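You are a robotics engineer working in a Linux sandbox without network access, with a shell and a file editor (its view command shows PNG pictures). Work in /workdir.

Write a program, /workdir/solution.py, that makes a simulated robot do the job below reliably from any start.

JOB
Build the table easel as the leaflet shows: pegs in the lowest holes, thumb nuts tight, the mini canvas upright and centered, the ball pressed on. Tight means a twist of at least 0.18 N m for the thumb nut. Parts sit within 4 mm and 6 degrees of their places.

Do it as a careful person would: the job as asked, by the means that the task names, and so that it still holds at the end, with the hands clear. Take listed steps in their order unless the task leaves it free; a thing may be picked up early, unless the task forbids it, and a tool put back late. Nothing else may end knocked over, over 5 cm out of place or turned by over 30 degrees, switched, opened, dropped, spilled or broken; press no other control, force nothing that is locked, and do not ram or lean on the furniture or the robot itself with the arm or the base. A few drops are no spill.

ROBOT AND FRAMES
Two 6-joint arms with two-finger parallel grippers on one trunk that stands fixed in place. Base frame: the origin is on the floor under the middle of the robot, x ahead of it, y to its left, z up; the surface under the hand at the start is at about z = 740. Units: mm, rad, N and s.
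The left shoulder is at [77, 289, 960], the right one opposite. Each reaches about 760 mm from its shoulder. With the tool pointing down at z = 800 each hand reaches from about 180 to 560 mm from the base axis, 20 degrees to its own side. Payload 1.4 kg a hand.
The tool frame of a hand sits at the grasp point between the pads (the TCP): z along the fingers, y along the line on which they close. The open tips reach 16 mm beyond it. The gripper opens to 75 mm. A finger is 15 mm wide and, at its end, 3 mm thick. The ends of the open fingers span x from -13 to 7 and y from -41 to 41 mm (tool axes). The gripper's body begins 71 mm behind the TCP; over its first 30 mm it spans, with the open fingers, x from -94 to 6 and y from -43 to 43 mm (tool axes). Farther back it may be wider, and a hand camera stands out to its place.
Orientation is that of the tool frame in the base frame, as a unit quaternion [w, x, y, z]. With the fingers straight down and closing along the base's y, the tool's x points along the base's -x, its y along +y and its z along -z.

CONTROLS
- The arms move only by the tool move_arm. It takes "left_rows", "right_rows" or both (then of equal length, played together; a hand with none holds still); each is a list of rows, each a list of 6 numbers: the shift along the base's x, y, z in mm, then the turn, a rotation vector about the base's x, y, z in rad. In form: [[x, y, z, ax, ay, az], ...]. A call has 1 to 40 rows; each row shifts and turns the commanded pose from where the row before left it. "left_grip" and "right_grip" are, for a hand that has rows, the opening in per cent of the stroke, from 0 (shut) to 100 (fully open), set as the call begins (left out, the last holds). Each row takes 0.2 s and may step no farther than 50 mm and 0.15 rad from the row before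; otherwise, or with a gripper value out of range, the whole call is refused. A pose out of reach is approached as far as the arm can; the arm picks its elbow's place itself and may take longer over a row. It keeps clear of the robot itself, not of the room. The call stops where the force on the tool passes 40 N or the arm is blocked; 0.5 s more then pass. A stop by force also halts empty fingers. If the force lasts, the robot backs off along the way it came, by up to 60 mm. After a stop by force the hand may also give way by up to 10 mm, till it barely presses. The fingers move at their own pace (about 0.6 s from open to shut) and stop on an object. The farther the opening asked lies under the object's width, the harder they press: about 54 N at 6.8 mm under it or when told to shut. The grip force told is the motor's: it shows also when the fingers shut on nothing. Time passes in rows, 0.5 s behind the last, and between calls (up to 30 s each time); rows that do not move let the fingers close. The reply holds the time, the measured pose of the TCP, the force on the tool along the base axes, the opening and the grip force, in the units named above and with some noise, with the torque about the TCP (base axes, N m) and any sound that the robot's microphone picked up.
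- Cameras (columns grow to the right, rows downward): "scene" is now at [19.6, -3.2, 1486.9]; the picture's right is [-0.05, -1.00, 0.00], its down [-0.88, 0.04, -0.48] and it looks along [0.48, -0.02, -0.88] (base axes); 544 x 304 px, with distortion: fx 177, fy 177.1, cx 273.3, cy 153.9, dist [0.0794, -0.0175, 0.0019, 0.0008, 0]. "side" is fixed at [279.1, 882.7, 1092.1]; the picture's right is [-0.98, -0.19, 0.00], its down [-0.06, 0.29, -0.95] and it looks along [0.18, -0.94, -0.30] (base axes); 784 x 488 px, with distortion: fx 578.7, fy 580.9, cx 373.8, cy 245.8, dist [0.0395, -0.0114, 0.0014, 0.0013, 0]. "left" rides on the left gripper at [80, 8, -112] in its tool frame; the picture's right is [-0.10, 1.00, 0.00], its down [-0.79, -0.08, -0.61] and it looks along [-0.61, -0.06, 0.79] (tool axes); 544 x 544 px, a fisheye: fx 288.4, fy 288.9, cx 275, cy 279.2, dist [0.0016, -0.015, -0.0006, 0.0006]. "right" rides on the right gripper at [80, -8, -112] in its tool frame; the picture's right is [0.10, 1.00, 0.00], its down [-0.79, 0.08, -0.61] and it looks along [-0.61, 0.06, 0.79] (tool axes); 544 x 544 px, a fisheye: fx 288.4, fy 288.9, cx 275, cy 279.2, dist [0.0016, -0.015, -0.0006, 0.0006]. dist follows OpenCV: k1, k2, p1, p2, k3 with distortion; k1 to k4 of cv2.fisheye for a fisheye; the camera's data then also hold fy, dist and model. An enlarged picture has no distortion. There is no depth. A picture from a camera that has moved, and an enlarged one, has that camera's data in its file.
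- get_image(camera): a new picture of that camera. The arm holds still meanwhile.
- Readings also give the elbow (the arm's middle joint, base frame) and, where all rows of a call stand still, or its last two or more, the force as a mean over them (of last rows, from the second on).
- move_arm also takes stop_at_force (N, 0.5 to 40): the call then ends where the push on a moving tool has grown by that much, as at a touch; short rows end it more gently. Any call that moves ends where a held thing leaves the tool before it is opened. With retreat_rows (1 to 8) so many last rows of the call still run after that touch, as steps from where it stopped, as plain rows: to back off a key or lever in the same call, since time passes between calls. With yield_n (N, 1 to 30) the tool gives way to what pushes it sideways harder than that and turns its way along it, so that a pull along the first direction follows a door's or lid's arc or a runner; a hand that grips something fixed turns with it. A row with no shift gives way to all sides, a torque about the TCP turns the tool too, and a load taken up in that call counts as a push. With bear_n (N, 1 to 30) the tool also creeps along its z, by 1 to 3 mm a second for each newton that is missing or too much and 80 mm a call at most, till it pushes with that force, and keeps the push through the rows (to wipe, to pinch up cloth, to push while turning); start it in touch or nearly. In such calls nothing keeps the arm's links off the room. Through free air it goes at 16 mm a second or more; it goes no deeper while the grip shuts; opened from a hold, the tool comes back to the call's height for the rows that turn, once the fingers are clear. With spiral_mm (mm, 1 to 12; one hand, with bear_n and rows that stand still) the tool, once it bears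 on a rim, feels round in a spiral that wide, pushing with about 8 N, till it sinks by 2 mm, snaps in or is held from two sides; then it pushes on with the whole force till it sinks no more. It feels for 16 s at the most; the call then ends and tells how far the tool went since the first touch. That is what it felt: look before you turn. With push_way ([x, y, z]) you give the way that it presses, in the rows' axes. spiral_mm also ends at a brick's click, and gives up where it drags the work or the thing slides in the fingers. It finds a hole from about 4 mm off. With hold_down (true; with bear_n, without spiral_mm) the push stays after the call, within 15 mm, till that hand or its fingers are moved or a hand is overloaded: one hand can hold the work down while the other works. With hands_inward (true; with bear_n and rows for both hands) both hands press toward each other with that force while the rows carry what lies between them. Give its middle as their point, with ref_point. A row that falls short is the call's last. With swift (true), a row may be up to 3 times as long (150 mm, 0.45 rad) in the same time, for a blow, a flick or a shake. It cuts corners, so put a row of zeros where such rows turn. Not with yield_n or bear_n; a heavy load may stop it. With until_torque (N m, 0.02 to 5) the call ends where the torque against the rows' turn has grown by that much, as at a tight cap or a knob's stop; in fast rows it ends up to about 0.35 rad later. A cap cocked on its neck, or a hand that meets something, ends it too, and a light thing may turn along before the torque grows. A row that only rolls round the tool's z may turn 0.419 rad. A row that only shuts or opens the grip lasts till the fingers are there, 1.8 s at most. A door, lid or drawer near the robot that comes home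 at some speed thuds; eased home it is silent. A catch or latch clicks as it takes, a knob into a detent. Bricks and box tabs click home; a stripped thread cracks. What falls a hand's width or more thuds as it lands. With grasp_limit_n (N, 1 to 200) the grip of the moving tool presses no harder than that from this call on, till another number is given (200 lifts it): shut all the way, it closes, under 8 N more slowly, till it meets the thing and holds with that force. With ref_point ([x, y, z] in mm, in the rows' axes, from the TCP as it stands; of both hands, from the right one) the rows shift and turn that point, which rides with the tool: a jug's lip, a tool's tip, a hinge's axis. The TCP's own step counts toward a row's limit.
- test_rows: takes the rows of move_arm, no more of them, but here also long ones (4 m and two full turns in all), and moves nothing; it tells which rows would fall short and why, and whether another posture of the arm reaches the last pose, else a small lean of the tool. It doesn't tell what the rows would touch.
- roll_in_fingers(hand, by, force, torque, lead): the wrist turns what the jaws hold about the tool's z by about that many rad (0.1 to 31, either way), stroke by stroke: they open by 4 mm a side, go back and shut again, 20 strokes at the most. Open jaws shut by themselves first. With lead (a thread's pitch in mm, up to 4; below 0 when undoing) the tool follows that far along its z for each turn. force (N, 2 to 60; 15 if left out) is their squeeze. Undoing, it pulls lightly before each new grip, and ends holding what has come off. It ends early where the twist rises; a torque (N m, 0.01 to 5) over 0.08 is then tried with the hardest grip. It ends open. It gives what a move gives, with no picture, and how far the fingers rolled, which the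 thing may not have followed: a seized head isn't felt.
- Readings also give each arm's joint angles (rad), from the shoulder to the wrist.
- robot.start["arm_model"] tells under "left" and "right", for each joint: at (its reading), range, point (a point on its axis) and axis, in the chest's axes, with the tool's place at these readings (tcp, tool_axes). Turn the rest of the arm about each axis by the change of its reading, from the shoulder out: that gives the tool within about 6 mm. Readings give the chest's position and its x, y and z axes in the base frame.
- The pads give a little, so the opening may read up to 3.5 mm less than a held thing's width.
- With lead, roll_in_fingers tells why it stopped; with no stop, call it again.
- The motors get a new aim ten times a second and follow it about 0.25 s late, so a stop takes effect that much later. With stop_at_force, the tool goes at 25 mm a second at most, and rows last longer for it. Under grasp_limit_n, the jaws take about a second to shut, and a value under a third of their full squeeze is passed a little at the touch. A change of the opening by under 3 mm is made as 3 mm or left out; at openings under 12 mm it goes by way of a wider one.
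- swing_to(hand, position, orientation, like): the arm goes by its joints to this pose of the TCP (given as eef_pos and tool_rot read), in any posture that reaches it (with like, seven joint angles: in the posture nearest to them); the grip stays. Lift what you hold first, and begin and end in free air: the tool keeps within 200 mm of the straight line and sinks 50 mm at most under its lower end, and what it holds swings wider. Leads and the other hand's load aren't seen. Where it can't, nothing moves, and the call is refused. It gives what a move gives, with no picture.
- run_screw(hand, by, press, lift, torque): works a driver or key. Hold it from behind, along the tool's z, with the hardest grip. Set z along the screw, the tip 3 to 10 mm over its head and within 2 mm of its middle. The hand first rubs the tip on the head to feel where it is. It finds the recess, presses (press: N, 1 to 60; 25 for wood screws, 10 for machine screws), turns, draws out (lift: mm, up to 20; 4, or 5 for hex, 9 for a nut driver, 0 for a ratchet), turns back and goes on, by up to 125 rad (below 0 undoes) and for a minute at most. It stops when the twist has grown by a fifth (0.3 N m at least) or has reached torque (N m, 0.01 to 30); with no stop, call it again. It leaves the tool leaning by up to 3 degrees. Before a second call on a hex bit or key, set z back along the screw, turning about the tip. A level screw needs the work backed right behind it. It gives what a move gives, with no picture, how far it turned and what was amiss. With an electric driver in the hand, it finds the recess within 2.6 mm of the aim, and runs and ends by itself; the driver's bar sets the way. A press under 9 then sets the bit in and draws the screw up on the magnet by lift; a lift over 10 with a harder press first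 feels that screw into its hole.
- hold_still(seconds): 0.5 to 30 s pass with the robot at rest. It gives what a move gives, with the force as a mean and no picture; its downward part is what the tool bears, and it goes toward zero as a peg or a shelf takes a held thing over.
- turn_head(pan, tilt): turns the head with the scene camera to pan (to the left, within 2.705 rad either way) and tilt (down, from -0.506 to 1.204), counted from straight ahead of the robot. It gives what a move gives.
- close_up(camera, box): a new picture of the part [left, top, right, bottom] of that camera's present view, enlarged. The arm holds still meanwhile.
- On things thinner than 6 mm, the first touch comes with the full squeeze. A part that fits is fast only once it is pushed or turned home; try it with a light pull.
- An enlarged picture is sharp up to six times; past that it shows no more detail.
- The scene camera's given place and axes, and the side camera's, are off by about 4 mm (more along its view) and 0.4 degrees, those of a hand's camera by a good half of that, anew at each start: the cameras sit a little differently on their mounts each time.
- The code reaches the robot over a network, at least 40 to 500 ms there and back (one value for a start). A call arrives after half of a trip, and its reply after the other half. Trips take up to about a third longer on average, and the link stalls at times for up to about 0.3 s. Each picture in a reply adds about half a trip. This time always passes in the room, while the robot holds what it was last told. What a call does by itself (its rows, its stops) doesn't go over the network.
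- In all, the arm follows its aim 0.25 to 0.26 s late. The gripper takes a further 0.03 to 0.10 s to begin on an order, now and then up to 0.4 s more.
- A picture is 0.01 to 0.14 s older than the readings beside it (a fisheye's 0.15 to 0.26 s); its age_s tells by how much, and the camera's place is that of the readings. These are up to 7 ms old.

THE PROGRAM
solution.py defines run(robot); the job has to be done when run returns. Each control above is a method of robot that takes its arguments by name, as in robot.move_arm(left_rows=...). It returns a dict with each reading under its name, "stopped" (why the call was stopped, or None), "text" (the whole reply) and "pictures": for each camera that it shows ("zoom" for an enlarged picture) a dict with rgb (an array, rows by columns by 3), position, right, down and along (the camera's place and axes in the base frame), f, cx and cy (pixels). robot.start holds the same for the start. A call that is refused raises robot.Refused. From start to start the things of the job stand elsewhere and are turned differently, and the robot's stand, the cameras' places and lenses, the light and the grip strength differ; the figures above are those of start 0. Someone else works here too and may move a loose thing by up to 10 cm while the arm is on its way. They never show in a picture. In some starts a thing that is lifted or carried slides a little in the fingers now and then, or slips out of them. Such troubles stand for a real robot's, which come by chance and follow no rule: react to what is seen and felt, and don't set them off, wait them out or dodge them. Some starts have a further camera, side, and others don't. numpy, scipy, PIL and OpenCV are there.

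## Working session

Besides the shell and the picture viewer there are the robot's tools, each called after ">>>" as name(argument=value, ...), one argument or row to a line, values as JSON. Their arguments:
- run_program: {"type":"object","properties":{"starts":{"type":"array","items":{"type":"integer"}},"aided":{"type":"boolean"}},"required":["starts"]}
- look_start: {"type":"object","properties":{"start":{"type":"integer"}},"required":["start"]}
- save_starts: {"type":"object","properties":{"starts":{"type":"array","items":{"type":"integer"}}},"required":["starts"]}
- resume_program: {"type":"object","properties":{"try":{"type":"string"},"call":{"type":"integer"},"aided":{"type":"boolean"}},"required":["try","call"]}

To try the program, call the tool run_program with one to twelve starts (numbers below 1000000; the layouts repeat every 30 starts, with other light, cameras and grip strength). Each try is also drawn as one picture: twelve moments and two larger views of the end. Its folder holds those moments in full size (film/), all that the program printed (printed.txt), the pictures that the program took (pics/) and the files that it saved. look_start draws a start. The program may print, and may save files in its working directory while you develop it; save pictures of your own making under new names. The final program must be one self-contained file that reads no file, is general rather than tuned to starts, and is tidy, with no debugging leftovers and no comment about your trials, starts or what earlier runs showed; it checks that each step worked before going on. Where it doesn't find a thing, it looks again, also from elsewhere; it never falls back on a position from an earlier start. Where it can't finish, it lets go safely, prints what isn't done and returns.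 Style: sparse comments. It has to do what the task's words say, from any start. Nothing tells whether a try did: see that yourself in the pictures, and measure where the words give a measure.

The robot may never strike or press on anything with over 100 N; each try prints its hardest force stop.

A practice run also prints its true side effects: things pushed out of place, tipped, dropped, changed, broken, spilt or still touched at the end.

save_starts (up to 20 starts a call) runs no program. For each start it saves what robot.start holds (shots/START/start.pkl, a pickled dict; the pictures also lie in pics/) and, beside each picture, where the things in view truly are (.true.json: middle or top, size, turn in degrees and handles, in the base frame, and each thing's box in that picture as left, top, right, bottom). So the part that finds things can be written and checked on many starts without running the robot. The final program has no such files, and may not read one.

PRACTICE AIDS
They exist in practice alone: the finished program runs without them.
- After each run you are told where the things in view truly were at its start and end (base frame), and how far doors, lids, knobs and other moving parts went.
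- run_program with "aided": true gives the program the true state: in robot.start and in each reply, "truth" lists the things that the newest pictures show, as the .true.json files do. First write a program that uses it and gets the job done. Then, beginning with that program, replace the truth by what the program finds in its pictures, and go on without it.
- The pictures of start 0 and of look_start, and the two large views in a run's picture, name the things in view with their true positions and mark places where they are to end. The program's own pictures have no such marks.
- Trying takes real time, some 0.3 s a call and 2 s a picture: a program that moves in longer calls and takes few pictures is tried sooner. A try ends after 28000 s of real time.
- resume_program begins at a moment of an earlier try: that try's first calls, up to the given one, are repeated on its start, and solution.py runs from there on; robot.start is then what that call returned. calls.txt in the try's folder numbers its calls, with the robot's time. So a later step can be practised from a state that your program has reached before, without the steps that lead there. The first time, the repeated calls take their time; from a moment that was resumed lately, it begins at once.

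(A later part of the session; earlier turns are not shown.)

```bash
cd /workdir && cat src/e_parts.py src/f_fit.py
```

```text
# ---------------------------------------------------------------- the kit and the gripper

TABLE = 740.0
BEAM = shift(0, -22.67, 45) @ turn(EX, -10 * DEG)
SOCKET_X, SOCKET_DEPTH = 65.0, 24.0
LEDGE_HOLES, CLAMP_HOLE = 13.7, 13.0


def eased_box(xs, ys, zs, c=0.8):
    corners = np.array([(x, y, z) for x in xs for y in ys for z in zs], float)
    return [p - np.sign(p - corners.mean(0)) * c * (1 - e) for p in corners for e in np.eye(3)]


def kit_shapes():
    base = Shape(WOOD).box((-105, 105), (-17, 17), (-30, 0), T=BEAM).slot(11.25, 6.25, BEAM)
    base.solid(eased_box((-83.3, 83.3), (57.7, 79.4), (5.5, 18.5)), smooth=0.5)
    ledge = Shape(WOOD).box((-110, 110), (-0.8, 28), (0, 20)).box((-110, 110), (-28, -0.8), (0, 12))
    ledge.box((-110, 110), (-28, -22), (12, 19.6)).slot(11.9, 6.85, shift(0, LEDGE_HOLES, 20))
    rail = Shape(WOOD).box((-85, 85), (-14.5, 14.5), (0, 16)).slot(11.85, 6.7, shift(0, 0, 16))
    clamp = Shape(WOOD).box((-25, 25), (-29, 29), (7, 27)).slot(11.7, 6.6, shift(0, CLAMP_HOLE, 27))
    upright = Shape(WOOD).bar([(6.5, 6.5, 0), (8, 8, 3.1), (8, 8, 145), (6.8, 6.8, 148.4)], smooth=0.8)
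    upright.lathe([(2.8, 148.4), (2.8, 176)], n=12, tint=STEEL)
    holder = Shape(BLUE).box((-110, 110), (-10, 10), (0, 6), seen=False)
    for k in (-1, 1):
        base.solid(eased_box((k * 83.3, k * 105), (-87.4, 87.4), (3.8, 20.6)), smooth=0.5)
        base.slot(8.25, 8.25, BEAM @ shift(k * SOCKET_X))
        ledge.slot(8.8, 8.8, shift(k * SOCKET_X, LEDGE_HOLES, 20))
        rail.slot(3.7, 3.7, shift(k * SOCKET_X, 0, 16))
        clamp.box((-25, 25), (k * 23.2, k * 29), (0, 7))
        holder.box((-110, 110), (k * 10, k * 35), (0, 30))
        for z in (42, 62, 82):
            upright.bore(3, shift(0, k * 8, z) @ turn(EX, -k * math.pi / 2))
    mast = Shape(BROWN).bar([(8.1, 3.5, 0), (11, 6, 7), (11, 6, 245.8), (9.4, 4.4, 247.5)], smooth=0.8)
    mast.lathe([(3.9, 247.5), (3.9, 256)], n=16)
    peg = Shape(RED).lathe([(7, 0), (7, 13.2)]).lathe([(2.75, 13.2), (2.75, 35), (1.7, 38)], n=16)
    nut = Shape(BRASS).lathe([(12.7, 4.2), (12.7, 13.3), (12, 14)], n=24, smooth=0.8)
    nut.lathe([(7.7, 0), (7.7, 4.2)]).bore(3.2, shift(0, 0, 14))
    ball = Shape(RED).lathe([(13 * math.cos(a), 10 + 13 * math.sin(a)) for a in np.linspace(-0.87, 1.5, 12)], n=24)
    canvas = Shape(WHITE).box((-100, 100), (-8.9, 8.9), (0, 150)).box((-68.5, 68.5), (9, 9.05), (31.5, 118.5))
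    for k, tint in ((-1, BLUE), (1, WOOD)):
        canvas.box((-100, 100), (k * 8.9, k * 9), (0, 150), tint=tint, seen=False)
    block = Shape(BLUE).box((-40, 40), (-20, 20), (0, 30))
    shapes = dict(base=base, upright=upright, peg=peg, ledge=ledge, rail=rail, nut=nut, mast=mast, canvas=canvas,
                  clamp=clamp, ball=ball, holder=holder, block=block)
    return {name: s.done() for name, s in shapes.items()}


def finger_shape(gap, sides=(-1, 1), end=3):
    sections = [(15.95, -6, 0.3, 3.3), (-8.9, -25.4, 0.4, 7.55), (-41.5, -57.6, 3.4, 21.3), (-57, -98, 3.4, 24)]
    s = Shape(BLACK)
    for k in sides:
        for i in range(end):
            s.solid([(x, k * (gap / 2 + y), z) for z, rear, inner, outer in sections[i:i + 2]
                     for x in (rear, 5.7) for y in (inner, outer)], smooth=-1, seen=i < 2)
    return s.done()


def hand_cloud():
    """Balls that cover the gripper: centres, their shift per mm of opening, and radii."""
    body = Shape(BLACK).box((-90, 2), (-40, 40), (-83, -62)).box((-87, -77), (-7, 7), (-105, -83))
    body.lathe([(25, -185), (25, -83)], T=shift(-44)).box((-20, 80), (-5, 5), (-123, -121))
    body.box((79, 95), (-14, 14), (-126, -108))
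    pieces = [(body.done().cloud(14), 0, 7)]
    for k in (-1, 1):
        whole = finger_shape(0, [k]).cloud(12)
        pieces += [(finger_shape(0, [k], 1).cloud(6), k, 0), (whole[whole[:, 2] < -12], k, 1.5)]
    return (np.vstack([p for p, _, _ in pieces]), np.concatenate([np.full(len(p), k / 2) for p, k, _ in pieces]),
            np.concatenate([np.full(len(p), float(r)) for p, _, r in pieces]))


SHAPES = kit_shapes()
CLOUDS = {name: s.cloud(max(7.0, s.radius / 9)) for name, s in SHAPES.items()}
HAND_BODY = Shape(BLACK).box((-98, 7), (-45, 45), (-90, -57)).lathe([(31, -230), (31, -90)], n=8, T=shift(-44)).done()
HAND_POINTS, HAND_SLIDE, HAND_RADII = hand_cloud()


# ---------------------------------------------------------------- fitting shapes to pictures

class Node:
    """A frame hung on a parent. play (6 x k) spans its uncertain shift and turn about `pivot`, in its own axes."""

    def __init__(self, T, parent=None, shape=None, play=None, pivot=None):
        self.T, self.parent, self.shape = np.array(T, float), parent, shape
        self.loosen(play, pivot)

    def loosen(self, play=None, pivot=None):
        play = np.zeros(6) if play is None else np.asarray(play, float)
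        if play.ndim == 1:
            play = np.diag(play * MM_DEG)[:, play > 0]
        self.play, self.pivot = play, np.zeros(3) if pivot is None else np.asarray(pivot, float)
        self.x = np.zeros(play.shape[1])
        return self

    def local(self):
        if not self.x.size:
            return self.T
        d = self.play @ self.x
        R = rot(d[3:])
        return self.T @ pose(d[:3] + self.pivot - R @ self.pivot, R)

    def world(self):
        return self.local() if self.parent is None else self.parent.world() @ self.local()

    def ancestry(self):
        return [self] + ([] if self.parent is None else self.parent.ancestry())

    def put(self, T, parent=None, play=None):
        self.T, self.parent = np.array(T, float), parent
        return self.loosen(play, None if self.shape is None else self.shape.centre)


def first_hit(bodies, C, rays):
    """What rays from the camera C meet first: distance, normal (camera axes) and tint."""
    dist, normal, tint = np.full(len(rays), np.inf), np.zeros((len(rays), 3)), np.full(len(rays), GREY)
    for body in bodies:
        M = inv(body.world()) @ C
        own = rays @ M[:3, :3].T
        to = body.shape.centre - M[:3, 3]
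        k = np.flatnonzero(to @ to - np.maximum(own @ to, 0) ** 2 < body.shape.radius ** 2)
        if k.size:
            d, n, t = body.shape.cast(M[:3, 3], own[k])
            closer = d < dist[k]
            k = k[closer]
            dist[k], normal[k], tint[k] = d[closer], n[closer] @ M[:3, :3], t[closer]
    return dist, normal, tint


class Trace:
    """Points on the visible edges of one body in one view, and the picture's edges near each of them."""

    def __init__(self, view, body, bodies, reach, most=420):
        self.view, self.body, self.hung_on = view, body, body.ancestry() + view.node.ancestry()
        shape, C = body.shape, view.node.world()
        M = inv(C) @ body.world()
        a, b = shape.verts[shape.edges[:, 0]], shape.verts[shape.edges[:, 1]]
        to_eye = inv(M)[:3, 3] - (a + b) / 2
        to_eye /= norm(to_eye, axis=1, keepdims=True)
        facing = np.einsum("ijk,ik->ij", shape.sides, to_eye)
        fronts = (facing > 0).sum(1)
        live = np.where(shape.kinds == RIM, facing[:, 0] > 0.15, np.where(shape.kinds == SHARP, fronts > 0, fronts == 1))
        e = np.flatnonzero(live)
        steps = np.maximum(1, (norm(b[e] - a[e], axis=1) / 0.5).astype(int))
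        part = (np.arange(steps.sum()) - np.repeat(np.cumsum(steps) - steps, steps) + 0.5) / np.repeat(steps, steps)
        e, steps = np.repeat(e, steps), np.repeat(steps, steps)
        P = a[e] + (b[e] - a[e]) * part[:, None]
        Pc = apply(M, P)
        uv = view.pixels(Pc)
        along = view.pixels(apply(M, P + (b[e] - a[e]) / steps[:, None])) - uv
        length = norm(along, axis=1)
        ok = (Pc[:, 2] > 0.35 * norm(Pc, axis=1)) & (uv > 4).all(1) & (uv < (view.w - 5, view.h - 5)).all(1)
        run = np.cumsum(length * ok)
        self.pace = max(2.5, run[-1] / most) if run.size else 2.5
        k = np.flatnonzero(np.diff(np.floor(run / self.pace), prepend=0) > 0)
        e, P, Pc, uv, part = e[k], P[k], Pc[k], uv[k], part[k]
        along = along[k] / length[k, None]
        across = along[:, ::-1] * (-1, 1)

        depth = norm(Pc, axis=1)
        rays = np.vstack([Pc / depth[:, None], view.rays(uv - 1.2 * across), view.rays(uv + 1.2 * across)])
        dist, normal, tint = (v.reshape(3, len(P), *v.shape[1:]) for v in first_hit(bodies, C, rays))
        rim = shape.kinds[e] == RIM
        self.colour = CHROMA[tint[2]] - CHROMA[tint[1]]
        self.shade = (tint[1] == BLACK) * 1.0 - (tint[2] == BLACK)
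        inward = view.pixels(apply(M, P + 0.1 * shape.sides[e, 1])) - uv
        self.shade[rim] = -np.sign((inward * across).sum(1))[rim]
        self.colour[rim] = 0
        crease = (normal[1] * normal[2]).sum(1) < 0.85
        step = np.abs(np.minimum(dist[1], 1e4) - np.minimum(dist[2], 1e4)) > 6 + 8 * depth / view.f[0]
        self.worth = np.where(rim | (tint[1] != tint[2]), 1.0, np.where(crease, 0.6, 0.3 * step))
        clear = (dist[0] > depth - 0.8) & (np.minimum(dist[1], dist[2]) > depth - 3 - 10 * depth / view.f[0])
        k = np.flatnonzero(clear & (self.worth > 0))
        self.edge, self.part, self.P, self.uv, self.across = e[k], part[k], P[k], uv[k], across[k]
        self.colour, self.shade, self.worth = self.colour[k], self.shade[k], self.worth[k]
        self.scale, self.curved = view.f[0] / depth[k], shape.kinds[e[k]] == ROUND
        self.at, self.score = np.zeros((len(k), 5)), np.zeros((len(k), 5))
        if k.size:
            self._search(along[k], reach)

    def _search(self, along, reach):
        s = np.arange(-2 * int(reach + 4), 2 * int(reach + 4) + 1) * 0.5
        path = self.uv[:, None] + s[None, :, None] * self.across[:, None]
        rgb = sum(cv2.remap(self.view.smooth, (path + t * along[:, None]).astype(np.float32), None, cv2.INTER_LINEAR,
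                            borderMode=cv2.BORDER_REPLICATE) for t in (-1.3, 0, 1.3)) / 3
        slope = norm(ndimage.gaussian_filter1d(rgb, 1.5, axis=1, order=1), axis=2)
        total = rgb.sum(2) + 24
        chroma = np.stack([rgb[..., 0] - rgb[..., 2], rgb[..., 0] - rgb[..., 1]], -1) / total[..., None]
        d_light = np.log(np.roll(total, -3, 1) / np.roll(total, 3, 1))
        d_chroma = np.roll(chroma, -4, 1) - np.roll(chroma, 4, 1)
        size = (self.colour ** 2).sum(1)[:, None]
        match = (d_chroma * self.colour[:, None]).sum(2) / np.maximum(size, 1e-6)
        plain = np.where(self.shade[:, None] == 0, np.abs(d_light) / 0.2, d_light * self.shade[:, None] / 0.3)
        plain = np.clip(plain, 0, 1)
        score = np.where(size > 0.02, np.clip(2.0 * match, 0, 1) * 0.85 + 0.15 * plain * (match > -0.1), 0.8 * plain)
        score = np.maximum(score, 0.75 * plain * self.curved[:, None])
        left, right = np.roll(slope, 1, 1), np.roll(slope, -1, 1)
        peak = (slope > left) & (slope >= right) & (slope > 0.7) & (np.abs(s) <= reach)
        score = score * peak * np.sqrt(slope / ndimage.maximum_filter1d(slope + 1e-6, 9, axis=1))
        best = np.argsort(-score * (1 - 0.3 * np.abs(s) / reach), axis=1)[:, :5]
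        fine = s + 0.25 * (left - right) / np.minimum(left - 2 * slope + right, -1e-6)
        self.at, self.score = np.take_along_axis(fine, best, 1), np.take_along_axis(score, best, 1)

    def offsets(self):
        M = inv(self.view.node.world()) @ self.body.world()
        return ((self.view.pixels(apply(M, self.P)) - self.uv) * self.across).sum(1)


class Fit:
    """Moves the loose nodes until the targets' edges lie on the edges in the views."""

    def __init__(self, views, targets, others=(), reach=6.0, rounds=3):
        bodies = list(targets) + [b for b in others if b not in targets]
        chained = [n for b in list(targets) + [v.node for v in views] for n in b.ancestry()]
        self.nodes = [n for n in dict.fromkeys(chained) if n.x.size]
        self.cuts = np.cumsum([0] + [n.x.size for n in self.nodes])
        self.cov = np.eye(self.cuts[-1])
        for i in range(rounds):
            self.traces = []
            for v in views:
                for b in targets:
                    far = norm(apply(b.world(), b.shape.centre) - v.node.world()[:3, 3])
                    span = float(np.clip(reach * 0.35 ** i * v.f[0] / far, 3, 60))
                    t = Trace(v, b, bodies, span)
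                    t.span = span
                    if len(t.P):
                        self.traces.append(t)
            if self.traces:
                self._solve(i == 0)

    def _put(self, x):
        for n, a, b in zip(self.nodes, self.cuts, self.cuts[1:]):
            n.x = x[a:b].copy()

    def _solve(self, wide):
        def stack(f):
            return np.concatenate([f(t) for t in self.traces])

        x0 = np.concatenate([np.zeros(0)] + [n.x for n in self.nodes])
        at, score, worth = stack(lambda t: t.at), stack(lambda t: t.score), stack(lambda t: t.worth)
        span = stack(lambda t: np.full(len(t.P), t.span))
        floor = stack(lambda t: np.maximum(0.6, 0.14 * t.scale))
        weight = worth * stack(lambda t: np.minimum(1.0, t.pace / t.scale / 3) * 0.5)
        J = np.zeros((len(at), len(x0)))
        for node, first in zip(self.nodes, self.cuts):
            for i in range(node.x.size):
                node.x[i] += 1e-3
                J[:, first + i] = stack(lambda t: t.offsets() * 1e3 if node in t.hung_on else np.zeros(len(t.P)))
                node.x[i] -= 1e-3

        def agreement(d, sigma):
            r = at - (J @ d)[:, None]
            return r, score * np.exp(-0.5 * (r / sigma[:, None]) ** 2)

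        def settle(d, spreads):
            H = np.eye(len(x0))
            for spread in spreads:
                sigma = np.maximum(span * spread, floor)
                r, p = agreement(d, sigma)
                p = p / (p.sum(1, keepdims=True) + 0.15) * (weight / sigma ** 2)[:, None]
                H = (J.T * p.sum(1)) @ J + np.eye(len(x0))
                d = d + np.linalg.solve(H, J.T @ (p * r).sum(1) - x0 - d)
            merit = 2 * weight @ agreement(d, 1.5 * floor)[1].max(1, initial=0) - 0.5 * (x0 + d) @ (x0 + d)
            return merit, d, H

        tries = [settle(np.zeros(len(x0)), np.geomspace(top, 0.02, 14)) for top in (0.6, 0.3, 0.12)]
        if wide and len(x0):
            rng = np.random.default_rng(0)
            seeds = rng.normal(size=(200, len(x0))) * rng.uniform(0.3, 1.5, (200, 1))
            seeds /= np.maximum(1, np.sqrt(((seeds @ J.T / span) ** 2).mean(1)) / 0.6)[:, None]
            rank = [weight @ agreement(d, np.maximum(0.15 * span, floor))[1].max(1) for d in seeds]
            tries += [settle(seeds[i], np.geomspace(0.2, 0.02, 12)) for i in np.argsort(rank)[-8:]]
        _, d, H = max(tries, key=lambda t: t[0])
        self._put(x0 + d)
        self.cov = np.linalg.inv(H)
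        hit, i = agreement(d, 1.8 * floor)[1].max(1, initial=0), 0
        for t in self.traces:
            t.hit, i = hit[i:i + len(t.P)], i + len(t.P)

    def quality(self, body, longest=np.inf):
        """The share of a body's expected edges, up to some length, that were found."""
        found = expected = 0.0
        for t in self.traces:
            if t.body is body:
                ends = body.shape.verts[body.shape.edges[t.edge]]
                w = t.worth ** 2 * t.pace * (norm(ends[:, 0] - ends[:, 1], axis=1) < longest)
                found, expected = found + w @ np.minimum(t.hit / 0.6, 1), expected + w.sum()
        return found / (expected + 8)

    def likeness(self, body):
        """A quality that gives holes and ends more say, to tell a part from its mirror image."""
        return self.quality(body) + 0.5 * self.quality(body, 26)

    def own_cov(self, node):
        a = self.cuts[self.nodes.index(node)]
        return self.cov[a:a + node.x.size, a:a + node.x.size]

    def keep(self, node):
        """Makes the fitted pose, and what is left of its uncertainty, the node's new starting point."""
        play = node.play @ np.linalg.cholesky(self.own_cov(node))
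        node.T = node.local()
        node.loosen(play, node.pivot)

    def spread(self, f):
        """The covariance of a vector function of the nodes' poses."""
        x0 = np.concatenate([np.zeros(0)] + [n.x for n in self.nodes])
        f0, G = f(), []
        for i in range(len(x0)):
            self._put(x0 + 1e-3 * np.eye(len(x0))[i])
            G.append((f() - f0) * 1e3)
        self._put(x0)
        G = np.array(G).reshape(len(x0), len(f0))
        return G.T @ self.cov @ G
```

```bash
cd /workdir && cat src/g_arm.py src/h_plan.py src/i_grips.py
```

```text
# ---------------------------------------------------------------- an arm and the errors of its readings

# Shift and turn of the arm's foot and of its tool, joint offsets, and joint sag per N m.
ERROR_MEAN = np.r_[np.zeros(18), np.array([0, 0.03, 0.02, 0.33, 1.1, 0]) * DEG]
ERROR_SPREAD = np.r_[(12, 6, 6, 1, 1.5, 1.5) * MM_DEG, (1.3, 1.3, 1.3, 0.3, 0.3, 1) * MM_DEG,
                     np.array([1.3, 1, 0.7, 4.5, 1.3, 1.3, 0, 0.03, 0.04, 0.12, 0.25, 0]) * DEG]
SCATTER = np.diag(((0.6, 0.6, 0.6, 0.12, 0.12, 0.15) * MM_DEG) ** 2)
BACKLASH = 0.11 * DEG
LINK_WEIGHTS = np.array([14.4, 9.6, 4.6, 3.9, 6.9])
PARKED = np.array([-0.7, 0, 1.5, 1.4, 1.57, 0])
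STILL = [0.0] * 6
OCTAHEDRON = np.vstack([np.eye(3), -np.eye(3)])


def weight_torques(hand, q):
    P, A, T = chain(hand, q)
    centres = np.concatenate([(P[..., 1:4, :] + P[..., 2:5, :]) / 2, P[..., 4:5, :], apply(T, [(-40, 0, -80)])], -2)
    carried = np.triu(np.ones((6, 5)), -1) * LINK_WEIGHTS
    lever = (carried @ centres - carried.sum(1)[:, None] * P) / 1000
    return lever[..., 0] * A[..., 1] - lever[..., 1] * A[..., 0]


class Arm:
    """Moves one arm in true coordinates; its error model is learnt from what its camera sees."""

    def __init__(self, robot, hand):
        self.robot, self.hand = robot, hand
        self.x, self.cov, self.sightings = np.zeros(24), np.eye(24), []
        self.foot, self.tip, self.offset, self.sag = self._unpack(self.x)
        self.bias, self.bias_at, self.slack, self.q_read = np.zeros(6), np.zeros(6), 0.0, None
        self.tool, self.held = Node(np.eye(4)), None
        self.fingers, self.body = Node(np.eye(4), self.tool), Node(np.eye(4), self.tool, HAND_BODY)
        self.take(robot.start)
        self.aim, self.aim_votes = self.read, 5
        self.full_view = View(robot.start["pictures"][hand])
        self.lens = Node(inv(self.read) @ self.full_view.T, self.tool, play=[2, 2, 3.3, 0.25, 0.25, 0.25])
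        self.full_view.node = self.lens

    def _unpack(self, x):
        p, root = ERROR_MEAN + ERROR_SPREAD * x, shift(60, 300 * SIDE[self.hand], 960)
        return root @ pose(p[:3], rot(p[3:6])) @ inv(root), pose(p[6:9], rot(p[9:12])), p[12:18], p[18:]

    def model(self, q_read, x):
        foot, tip, offset, sag = self._unpack(x)
        return foot @ chain(self.hand, q_read + offset + sag * weight_torques(self.hand, q_read))[2] @ tip

    def slopes(self, q_read):
        T = self.model(q_read, self.x)
        return np.stack([gap_between(T, self.model(q_read, self.x + 1e-3 * e)) * 1e3 for e in np.eye(24)], -1)

    def links(self, q):
        P, A, T = chain(self.hand, q)
        return apply(self.foot, P), A @ self.foot[:3, :3].T, self.foot @ T @ self.tip

    def joints(self, T):
        """True joint angles for true tool poses, and the room left to the limits."""
        return joints_for(self.hand, inv(self.foot) @ T @ inv(self.tip), self.offset)

    def _bias(self, q):
        return self.bias * math.exp(-((q - self.bias_at) ** 2).sum() / 0.5)

    def _locate(self):
        self.q = self.q_read + self.offset + self.sag * weight_torques(self.hand, self.q_read)
        self.q[0] += self.slack
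        self.T = stepped(self.links(self.q)[2], self._bias(self.q))
        self.tool.put(self.T)

    def take(self, reply):
        self.read = from_reading(reply[self.hand + "_eef_pos"], reply[self.hand + "_tool_rot"])
        q = joints_for(self.hand, self.read)[0]
        if self.q_read is not None:
            self.slack = float(np.clip(self.slack - (q[0] - self.q_read[0]), -BACKLASH, BACKLASH))
        self.q_read = q
        self._locate()
        self.gap = reply[self.hand + "_finger_gap"]
        self.stopped = reply["stopped"] or ("out of reach" if "out of reach" in reply["text"] else None)
        self.force = np.array(reply.get(self.hand + "_mean force", reply[self.hand + "_wrist_force"]))
        self.fingers.shape = finger_shape(self.gap)
        return reply

    def snap(self, points=None):
        """A picture from the hand, enlarged around the given points; the tool is left loose for fitting."""
        box = points is not None and self.full_view.box_around(apply(inv(self.lens.world()), points))
        if box:
            view = View(self.robot.close_up(camera=self.hand, box=box)["pictures"]["zoom"])
        else:
            view = View(self.robot.get_image(camera=self.hand)["pictures"][self.hand])
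        view.node = self.lens
        self.loosen()
        return view

    def loosen(self):
        J, own = self.slopes(self._q_taut()), np.kron(np.eye(2), self.T[:3, :3].T)
        self.tool.put(self.T, play=own @ np.linalg.cholesky(J @ self.cov @ J.T + 2 * SCATTER))

    def _q_taut(self):
        return self.q_read + self.slack * np.eye(6)[0]

    def learn(self, fit, lasting=True):
        """Takes over the tool pose found by a fit, and refines the error model with it."""
        T, tool = self.tool.world(), self.tool
        if lasting:
            inverse = np.linalg.inv(fit.own_cov(tool))
            spread = np.linalg.inv(inverse - 0.98 * np.eye(6))
            play = np.kron(np.eye(2), tool.T[:3, :3]) @ tool.play
            weight = np.linalg.inv(np.linalg.cholesky(play @ spread @ play.T + SCATTER))
            self.sightings.append((self._q_taut(), stepped(tool.T, play @ spread @ inverse @ tool.x), weight))
            self._refit()
        self.bias = np.zeros(6)
        self._locate()
        self.bias, self.bias_at = gap_between(self.T, T), self.q
        self._locate()

    def _refit(self):
        q, seen, weight = (np.array(v) for v in zip(*self.sightings))
        for _ in range(3):
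            r = (weight @ gap_between(self.model(q, self.x), seen)[..., None])[..., 0]
            trust = 1 / np.sqrt(1 + (r ** 2).sum(1) / 30)
            trust[-1] = max(trust[-1], len(q) < 4)
            J, r = (weight @ self.slopes(q) * trust[:, None, None]).reshape(-1, 24), (r * trust[:, None]).ravel()
            self.cov = np.linalg.inv(J.T @ J + np.eye(24))
            self.x = self.x + self.cov @ (J.T @ r - self.x)
        self.foot, self.tip, self.offset, self.sag = self._unpack(self.x)

    def _rows(self, qs):
        q_read = qs - self.offset - self.sag * weight_torques(self.hand, qs - self.offset)
        slack, last = self.slack, self.q[0]
        for q, row in zip(qs, q_read):
            slack, last = float(np.clip(slack - 2 * (q[0] - last), -BACKLASH, BACKLASH)), q[0]
            row[0] -= slack
        poses = np.concatenate([self.aim[None], chain(self.hand, q_read)[2]])
        rows = []
        for d in gap_between(poses[:-1], poses[1:]):
            n = int(max(norm(d[:3]) / 45, norm(d[3:]) / 0.14)) + 1
            rows += [list(d / n)] * n
        return rows

    def play(self, rows, gap=None, trust=0.15, pushing=None, **options):
        """Runs rows and tracks where the command brings the arm to rest.

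        trust is the weight of the last reading, which tells nothing along a direction of pushing.
        """
        if gap is not None:
            options[self.hand + "_grip"] = float(np.clip(gap / 0.75, 0, 100))
        for i in range(0, len(rows), 40):
            reply = self.take(self.robot.move_arm(**{self.hand + "_rows": rows[i:i + 40]}, **options))
            if self.stopped or "bear_n" in options:
                self.lose_aim()
                return reply
            for row in rows[i:i + 40]:
                self.aim = stepped(self.aim, np.array(row))
        if trust and np.any(rows):
            self.aim_votes += 1
            d = gap_between(self.aim, self.read)
            if pushing is not None:
                d[:3] -= (d[:3] @ pushing) * pushing
            self.aim = stepped(self.aim, d * max(trust, 1 / self.aim_votes))
        return reply

    def lose_aim(self):
        self.aim, self.aim_votes = self.read, 0

    def follow(self, corners, gap=None):
        qs, last = [], self.q
        for q in corners:
            n = int(np.abs(q - last).max() / 0.07) + 2
            ease = np.linspace(0, 1, n + 1)[1:]
            qs += [last + (q - last) * (0.5 * t + 0.5 * t * t * (3 - 2 * t)) for t in ease] + [q]
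            last = q
        return self.play(self._rows(np.array(qs)) + [STILL], gap)

    def trace(self, poses, rest=2, wait=0, **options):
        """Moves through true tool poses, with rows of standing still before and after."""
        poses = np.array([stepped(P, -self._bias(q)) for P, q in zip(poses, self.joints(poses)[0])])
        return self.play([STILL] * wait + self._rows(self.joints(poses)[0]) + [STILL] * rest, **options)

    def slide(self, T, step=12.0, rest=2, **options):
        d = gap_between(self.T, T)
        return self.trace(line(self.T, T, int(max(norm(d[:3]), 300 * norm(d[3:])) / step) + 1)[1:], rest, **options)

    def set_gap(self, gap, **options):
        return self.play([STILL] * 4, gap, **options)


# ---------------------------------------------------------------- room to move

FAR = 45.0
PLATFORM = Node(np.eye(4), shape=Shape(BLACK).box((-100, 170), (-440, 440), (790, 860))
                .box((-80, 40), (-50, 50), (860, 1600)).done())
LIMB_RADII = np.r_[np.full(6, 55.0), np.linspace(52, 42, 7), 38, 38]
BULK_POINTS = np.array([(-44, 0, -130), (-44, 0, -70), (-10, 0, -15), (88, 0, -117), (35, 0, -122)], float)
BULK_RADII = np.array([45.0, 72, 52, 26, 22])


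def limb_balls(arm, P, A):
    upper, fore = np.linspace(0, 1, 7)[:6, None], np.linspace(0, 1, 7)[:, None]
    return np.concatenate([P[:, 1:2] * (1 - upper) + P[:, 2:3] * upper, P[:, 2:3] * (1 - fore) + P[:, 3:4] * fore,
                           P[:, 4:5], P[:, 4:5] + 60 * SIDE[arm.hand] * A[:, 4:5]], 1)


def ball_gaps(a, ra, b, rb):
    return (norm(a[:, :, None] - b[:, None], axis=-1) - ra[:, None] - rb).min((1, 2))


def cloud_gaps(points, radii, T, bodies):
    """The least distance between the bodies and a cloud of balls carried along the poses T."""
    best, middle = np.full(len(T), FAR), (points.min(0) + points.max(0)) / 2
    size, centres = (norm(points - middle, axis=1) + radii).max(), apply(T, [middle])[:, 0]
    for body in bodies:
        back, shape = inv(body.world()), body.shape
        c = apply(back, centres)
        near = np.flatnonzero(norm(np.maximum(0, np.maximum(shape.low - c, c - shape.high)), axis=1) < size + FAR)
        for k in batches(len(near), 100000 // len(points)):
            own = apply(back @ T[near[k]], points)
            boxed = np.maximum(shape.low - own, own - shape.high)
            boxed = np.maximum(np.maximum(boxed[..., 0], boxed[..., 1]), boxed[..., 2]) - radii
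            i, j = np.nonzero(boxed < FAR)
            if i.size:
                exact = np.maximum(shape.distance(own[i, j]) - radii[j], boxed[i, j])
                np.minimum.at(best, near[k[i]], exact)
    return best


def table_gaps(points, radii, T):
    return (T[:, 2, :3] @ points.T - radii).min(1) + T[:, 2, 3] - TABLE


def hand_gaps(T, gap, bodies, tip_grace=0.0):
    points = HAND_POINTS + np.outer(HAND_SLIDE * gap, EY)
    best = cloud_gaps(points, HAND_RADII, T, bodies)
    return np.minimum(best, table_gaps(points, HAND_RADII - tip_grace * (points[:, 2] > -12), T))


def part_gaps(kind, T, bodies, table=True):
    points = CLOUDS[kind]
    best = cloud_gaps(points, np.zeros(len(points)), T, bodies)
    return np.minimum(best, table_gaps(points, 0, T)) if table else best


class Space:
    """What one arm has to keep clear of, as it is now or with the given opening and load."""

    def __init__(self, arm, other, bodies, gap, load=None, other_q=None):
        self.arm, self.gap, self.load = arm, gap, load
        self.bodies = [b for b in bodies if b is not arm.held] + [PLATFORM]
        self.other = None
        if other is not None:
            P, A, T = other.links(other.q[None] if other_q is None else other_q)
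            self.other = np.concatenate([limb_balls(other, P, A), apply(T, BULK_POINTS)], 1).reshape(1, -1, 3)
            self.other_radii = np.tile(np.r_[LIMB_RADII, BULK_RADII], len(T)) + 15

    def limbs(self, q):
        P, A, T = self.arm.links(q)
        balls, bulk = limb_balls(self.arm, P, A), apply(T, BULK_POINTS)
        best = np.minimum((balls[..., 2] - LIMB_RADII).min(1) - TABLE,
                          ball_gaps(bulk, BULK_RADII, balls[:, :10], LIMB_RADII[:10]))
        for body in self.bodies:
            own = apply(inv(body.world()), balls[:, 3:])
            boxed = norm(np.maximum(0, np.maximum(body.shape.low - own, own - body.shape.high)), axis=-1)
            if (boxed - LIMB_RADII[3:]).min() < FAR:
                exact = np.maximum(body.shape.distance(own.reshape(-1, 3)).reshape(boxed.shape), boxed)
                best = np.minimum(best, (exact - LIMB_RADII[3:]).min(1))
        if self.other is not None:
            best = np.minimum(best, ball_gaps(np.concatenate([balls, bulk], 1), np.r_[LIMB_RADII, BULK_RADII],
                                              self.other, self.other_radii))
        if self.load is not None:
            points = apply(T @ self.load[1], CLOUDS[self.load[0]][::6])
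            best = np.minimum(best, ball_gaps(points, np.zeros(points.shape[1]), balls[:, :13], LIMB_RADII[:13]))
            if self.other is not None:
                best = np.minimum(best, ball_gaps(points, np.zeros(points.shape[1]), self.other, self.other_radii))
        return best

    def gaps(self, q):
        T = self.arm.links(q)[2]
        best = np.minimum(self.limbs(q), hand_gaps(T, self.gap, self.bodies))
        if self.load is not None:
            best = np.minimum(best, part_gaps(self.load[0], T @ self.load[1], self.bodies))
        return best

    def route(self, goal, margin=25.0, effort=400):
        """Corners of a joint path to the goal; the margin shrinks only near its two ends."""
        ends = np.array([self.arm.q, goal])
        spare = self.gaps(ends) - 1.5

        def free(a, b):
            q = a + (b - a) * np.linspace(0, 1, int(np.abs(b - a).max() / 0.03) + 2)[1:, None]
            need = np.minimum(margin, (spare + 70 * norm(q[:, None] - ends, axis=-1)).min(1))
            return all((self.gaps(q[k::4]) >= need[k::4]).all() for k in (2, 0, 1, 3) if k < len(q))

        if free(*ends):
            return [goal]
        rng = np.random.default_rng(0)
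        low, high = Q_LOW + self.arm.offset + 0.08, Q_HIGH + self.arm.offset - 0.08
        low[2] = 0.55
        trees = [[(ends[0], None)], [(ends[1], None)]]
        for i in range(effort):
            side = i % 2
            aim = ends[0] + rng.uniform() * (goal - ends[0]) + rng.normal(size=6) * rng.uniform(0.15, 0.9)
            aim[1] -= 0.25 * rng.uniform()
            aim = np.clip(aim, low, high)
            twig = min(trees[side], key=lambda t: norm(t[0] - aim))
            aim = twig[0] + (aim - twig[0]) * min(1.0, rng.uniform(0.3, 1.5) / norm(aim - twig[0]))
            if not free(twig[0], aim):
                continue
            trees[side].append((aim, twig))
            meet = min(trees[1 - side], key=lambda t: norm(t[0] - aim))
            if free(aim, meet[0]):
                halves = [[], []]
                for half, twig in ((halves[side], trees[side][-1]), (halves[1 - side], meet)):
                    while twig is not None:
                        half.append(twig[0])
                        twig = twig[1]
                corners, path = halves[0][::-1] + halves[1], [0]
                while path[-1] < len(corners) - 1:
                    at = path[-1]
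                    path.append(next(j for j in range(len(corners) - 1, at, -1)
                                     if j == at + 1 or free(corners[at], corners[j])))
                return [corners[j] for j in path[1:]]
        return None


# ---------------------------------------------------------------- where parts are held and where they go

PAD = 8.0
ALL_ROUND = [rot(EZ * a) @ EY for a in np.arange(12) * math.pi / 12]

# Pad point, closing direction, width and dislike, all in the part's own axes.
GRIPS = {
    "base": [(apply(BEAM, (x, 0, -9)), BEAM[:3, 1], 34, abs(x) / 30) for x in (-35, 0, 35)]
    + [((k * 94, 15, 13), EX, 22, 4) for k in (-1, 1)] + [((0, 68.5, 12), EY, 22, 4)],
    "upright": [((0, 0, z), y, 16, (z - 72) / 60) for z in (72, 95, 125) for y in (EX, EY)],
    "peg": [((0, 0, z), y, 14, 0) for z in (3, 6.5) for y in ALL_ROUND[::2]] + [((0, 0, 19), EZ, 38, 3)],
    "ledge": [((x, 0, 12), EY, 56, (x / 36) ** 2) for x in (-90, -44, 0, 44, 90)]
    + [((x, 15, 10), EZ, 20, 2) for x in (-40, 0, 40)],
    "rail": [((x, 0, 8), y, w, abs(x) / 30) for x in (-55, -25, 0, 25, 55) for y, w in ((EY, 29), (EZ, 16))],
    "nut": [((0, 0, 11), y, 26, 0) for y in ALL_ROUND] + [((0, 0, 7), EZ, 14, 2)],
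    "mast": [((0, 0, z), y, w, abs(z - 128) / 60) for z in (128, 185, 210) for y, w in ((EX, 22), (EY, 12))],
    "canvas": [((x, 0, 133), EY, 18, abs(x) / 35) for x in (-80, -55, -33, 0, 33, 55, 80)],
    "clamp": [((0, y, 19), EX, 50, (y / 24) ** 2) for y in (-23, -12, 0, 12, 23)]
    + [((x, 0, 19), EY, 58, 1 + abs(x) / 18) for x in (-18, 0, 18)] + [((0, -12, 17), EZ, 20, 2)],
    "ball": [((0, 0, 11), y, 26, 0) for y in ALL_ROUND],
}


def grips_for(thing, rough):
    """Tool poses in the part's axes as the fingers come in and once they are shut, with widths and dislikes."""
    T = thing.world()
    down, found = -T[2, :3], []
    skews, pitches = [(0, 0)], np.arange(-8, 9) * 7.5
    if rough:
        pitches = np.r_[pitches, np.outer((-1, 1), (41, 47.5, 50, 55)).ravel()]
        skews += [(k * a, 0) for k in (-1, 1) for a in (12, 24, 32, 40)[:4 if thing.kind == "canvas" else 2]]
        skews += [(0, k * 22) for k in (-1, 1) if thing.kind != "canvas"]
    for point, y, width, dislike in GRIPS[thing.kind]:
        if abs(down @ y) > 0.3:
            continue
        z = unit(down - (down @ y) * np.asarray(y))
        for pitch in pitches * DEG:
            for k in (-1, 1):
                shut = frame(point, rot(np.asarray(y) * pitch) @ z, k * np.asarray(y))
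                for lean, twist in skews:
                    skew = pose(R=rot(np.cross(y, z) * lean * DEG) @ rot(z * twist * DEG))
                    coming = shift(*point) @ skew @ inv(shift(*point)) @ shut
                    found.append((coming, shut, width, dislike + abs(pitch) + (abs(lean) + abs(twist)) / 5))
    if not found:
        raise Trouble(f"the {thing.kind} lies so that it can't be taken")
    coming, shut, width, dislike = (np.array(v) for v in zip(*found))
    tips = [(x, y, PAD) for x in (-6, 6) for y in (-1, 1)] * np.c_[np.ones(len(width)), width / 2 + 6,
                                                                   np.ones(len(width))][:, None]
    lowest = apply(T @ coming, tips)[..., 2].min(1) - TABLE
    back = np.maximum(0, 2 - lowest) / np.maximum(-(T @ coming)[:, 2, 2], 0.1)
    for G in (coming, shut):
        G[:, :3, 3] -= G[:, :3, 2] * (PAD + back[:, None])
    rest = HAND_POINTS[:, 2] < -12
    ok = (back < 9) & (table_gaps(HAND_POINTS[rest], HAND_RADII[rest], T @ coming) > 3)
    return coming[ok], shut[ok], width[ok], (dislike + back / 4)[ok]


CAPTURE = dict(upright=1.7, peg=1.3, ledge=2, rail=1.1, nut=1, mast=2.5, canvas=1.6, clamp=2, ball=1.2)


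class Seat:
    """A part's place on the easel: its equivalent poses in the beam's axes, and the straight way in.

    mouths are the distances from the seat at which its leading point (beam axes, when seated) enters something;
    play is how loosely it sits, about that point.
    """

    def __init__(self, kind, T, turns, lead, mouths, play, travel=None, out=EZ, side=0):
        self.kind, self.lead, self.mouths, self.play = kind, np.array(lead, float), mouths, play
        self.travel, self.out, self.side, self.capture = travel or mouths[0], out, side, CAPTURE[kind]
        self.span = 110 if kind in ("ledge", "rail", "canvas") else 0
        self.poses = np.array([T @ turn(EZ, 2 * math.pi * i / turns) for i in range(turns)])
        stops = np.linspace(0, self.travel + 8, max(4, int(self.travel / 22) + 1))
        self.ways = np.stack([moved(self.poses, out * s) for s in stops], 1)

    def runs(self, shut, width):
        """The different runs of the tool (beam axes) for these grips, a grip of each, and the run by grip and pose."""
        grip, way = np.indices((len(shut), len(self.poses))).reshape(2, -1)
        first, which = distinct(np.c_[(self.poses[way] @ shut[grip]).reshape(-1, 16), width[grip]])
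        return self.ways[way[first]] @ shut[grip[first], None], grip[first], which.reshape(len(shut), -1)


def easel_seats():
    hole, shoulder, stud, dowel = (z - SOCKET_DEPTH for z in (42, 148.4, 176, 256))
    ledge, rail_top, foot = hole + 7, shoulder + 16, -SOCKET_DEPTH
    sides = list(enumerate((-SOCKET_X, SOCKET_X)))
    return ([Seat("upright", shift(x, 0, foot), 2, (x, 0, foot), [SOCKET_DEPTH], (0.15, 0.15, 0.4, 0.7, 0.7, 1), side=i)
             for i, x in sides]
            + [Seat("peg", shift(x, -21.2, hole) @ turn(EX, -math.pi / 2), 36, (x, 16.8, hole), [24.8],
                    (0.3, 0.3, 1.5, 1.5, 1.5, 0), out=-EY, side=i) for i, x in sides]
            + [Seat("ledge", shift(0, -LEDGE_HOLES, ledge), 1, (0, 0, ledge), [shoulder - ledge],
                    (0.7, 0.7, 0.7, 2.5, 0.4, 0.5), stud - ledge),
               Seat("rail", shift(0, 0, shoulder), 2, (0, 0, shoulder), [stud - shoulder], (1.2, 1.5, 0.4, 1, 0.3, 0.7))]
            + [Seat("nut", shift(x, 0, rail_top), 24, (x, 0, rail_top), [stud - rail_top], (1, 1.5, 1.5, 1, 1, 0), side=i)
               for i, x in sides]
            + [Seat("mast", shift(0, 0, foot), 2, (0, 0, foot), [z - foot for z in (rail_top, ledge + 20, 0)],
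                    (0.2, 0.2, 0.5, 0.6, 0.5, 0.8)),
               Seat("canvas", shift(0, -24.5, ledge + 12), 1, (0, -24.5, ledge + 12), [8], (2, 1.5, 0.6, 2, 0.3, 0.7)),
               Seat("clamp", shift(0, -CLAMP_HOLE, ledge + 155), 1, (0, 0, ledge + 162), [dowel - 8.5 - ledge - 162, 7],
                    (1.5, 2, 1.5, 2, 1, 2), dowel - ledge - 155),
               Seat("ball", shift(0, 0, dowel - 8.5), 24, (0, 0, dowel - 8.5), [8.5], (1.5, 2, 1.5, 0, 0, 0))])


SEATS = easel_seats()
```

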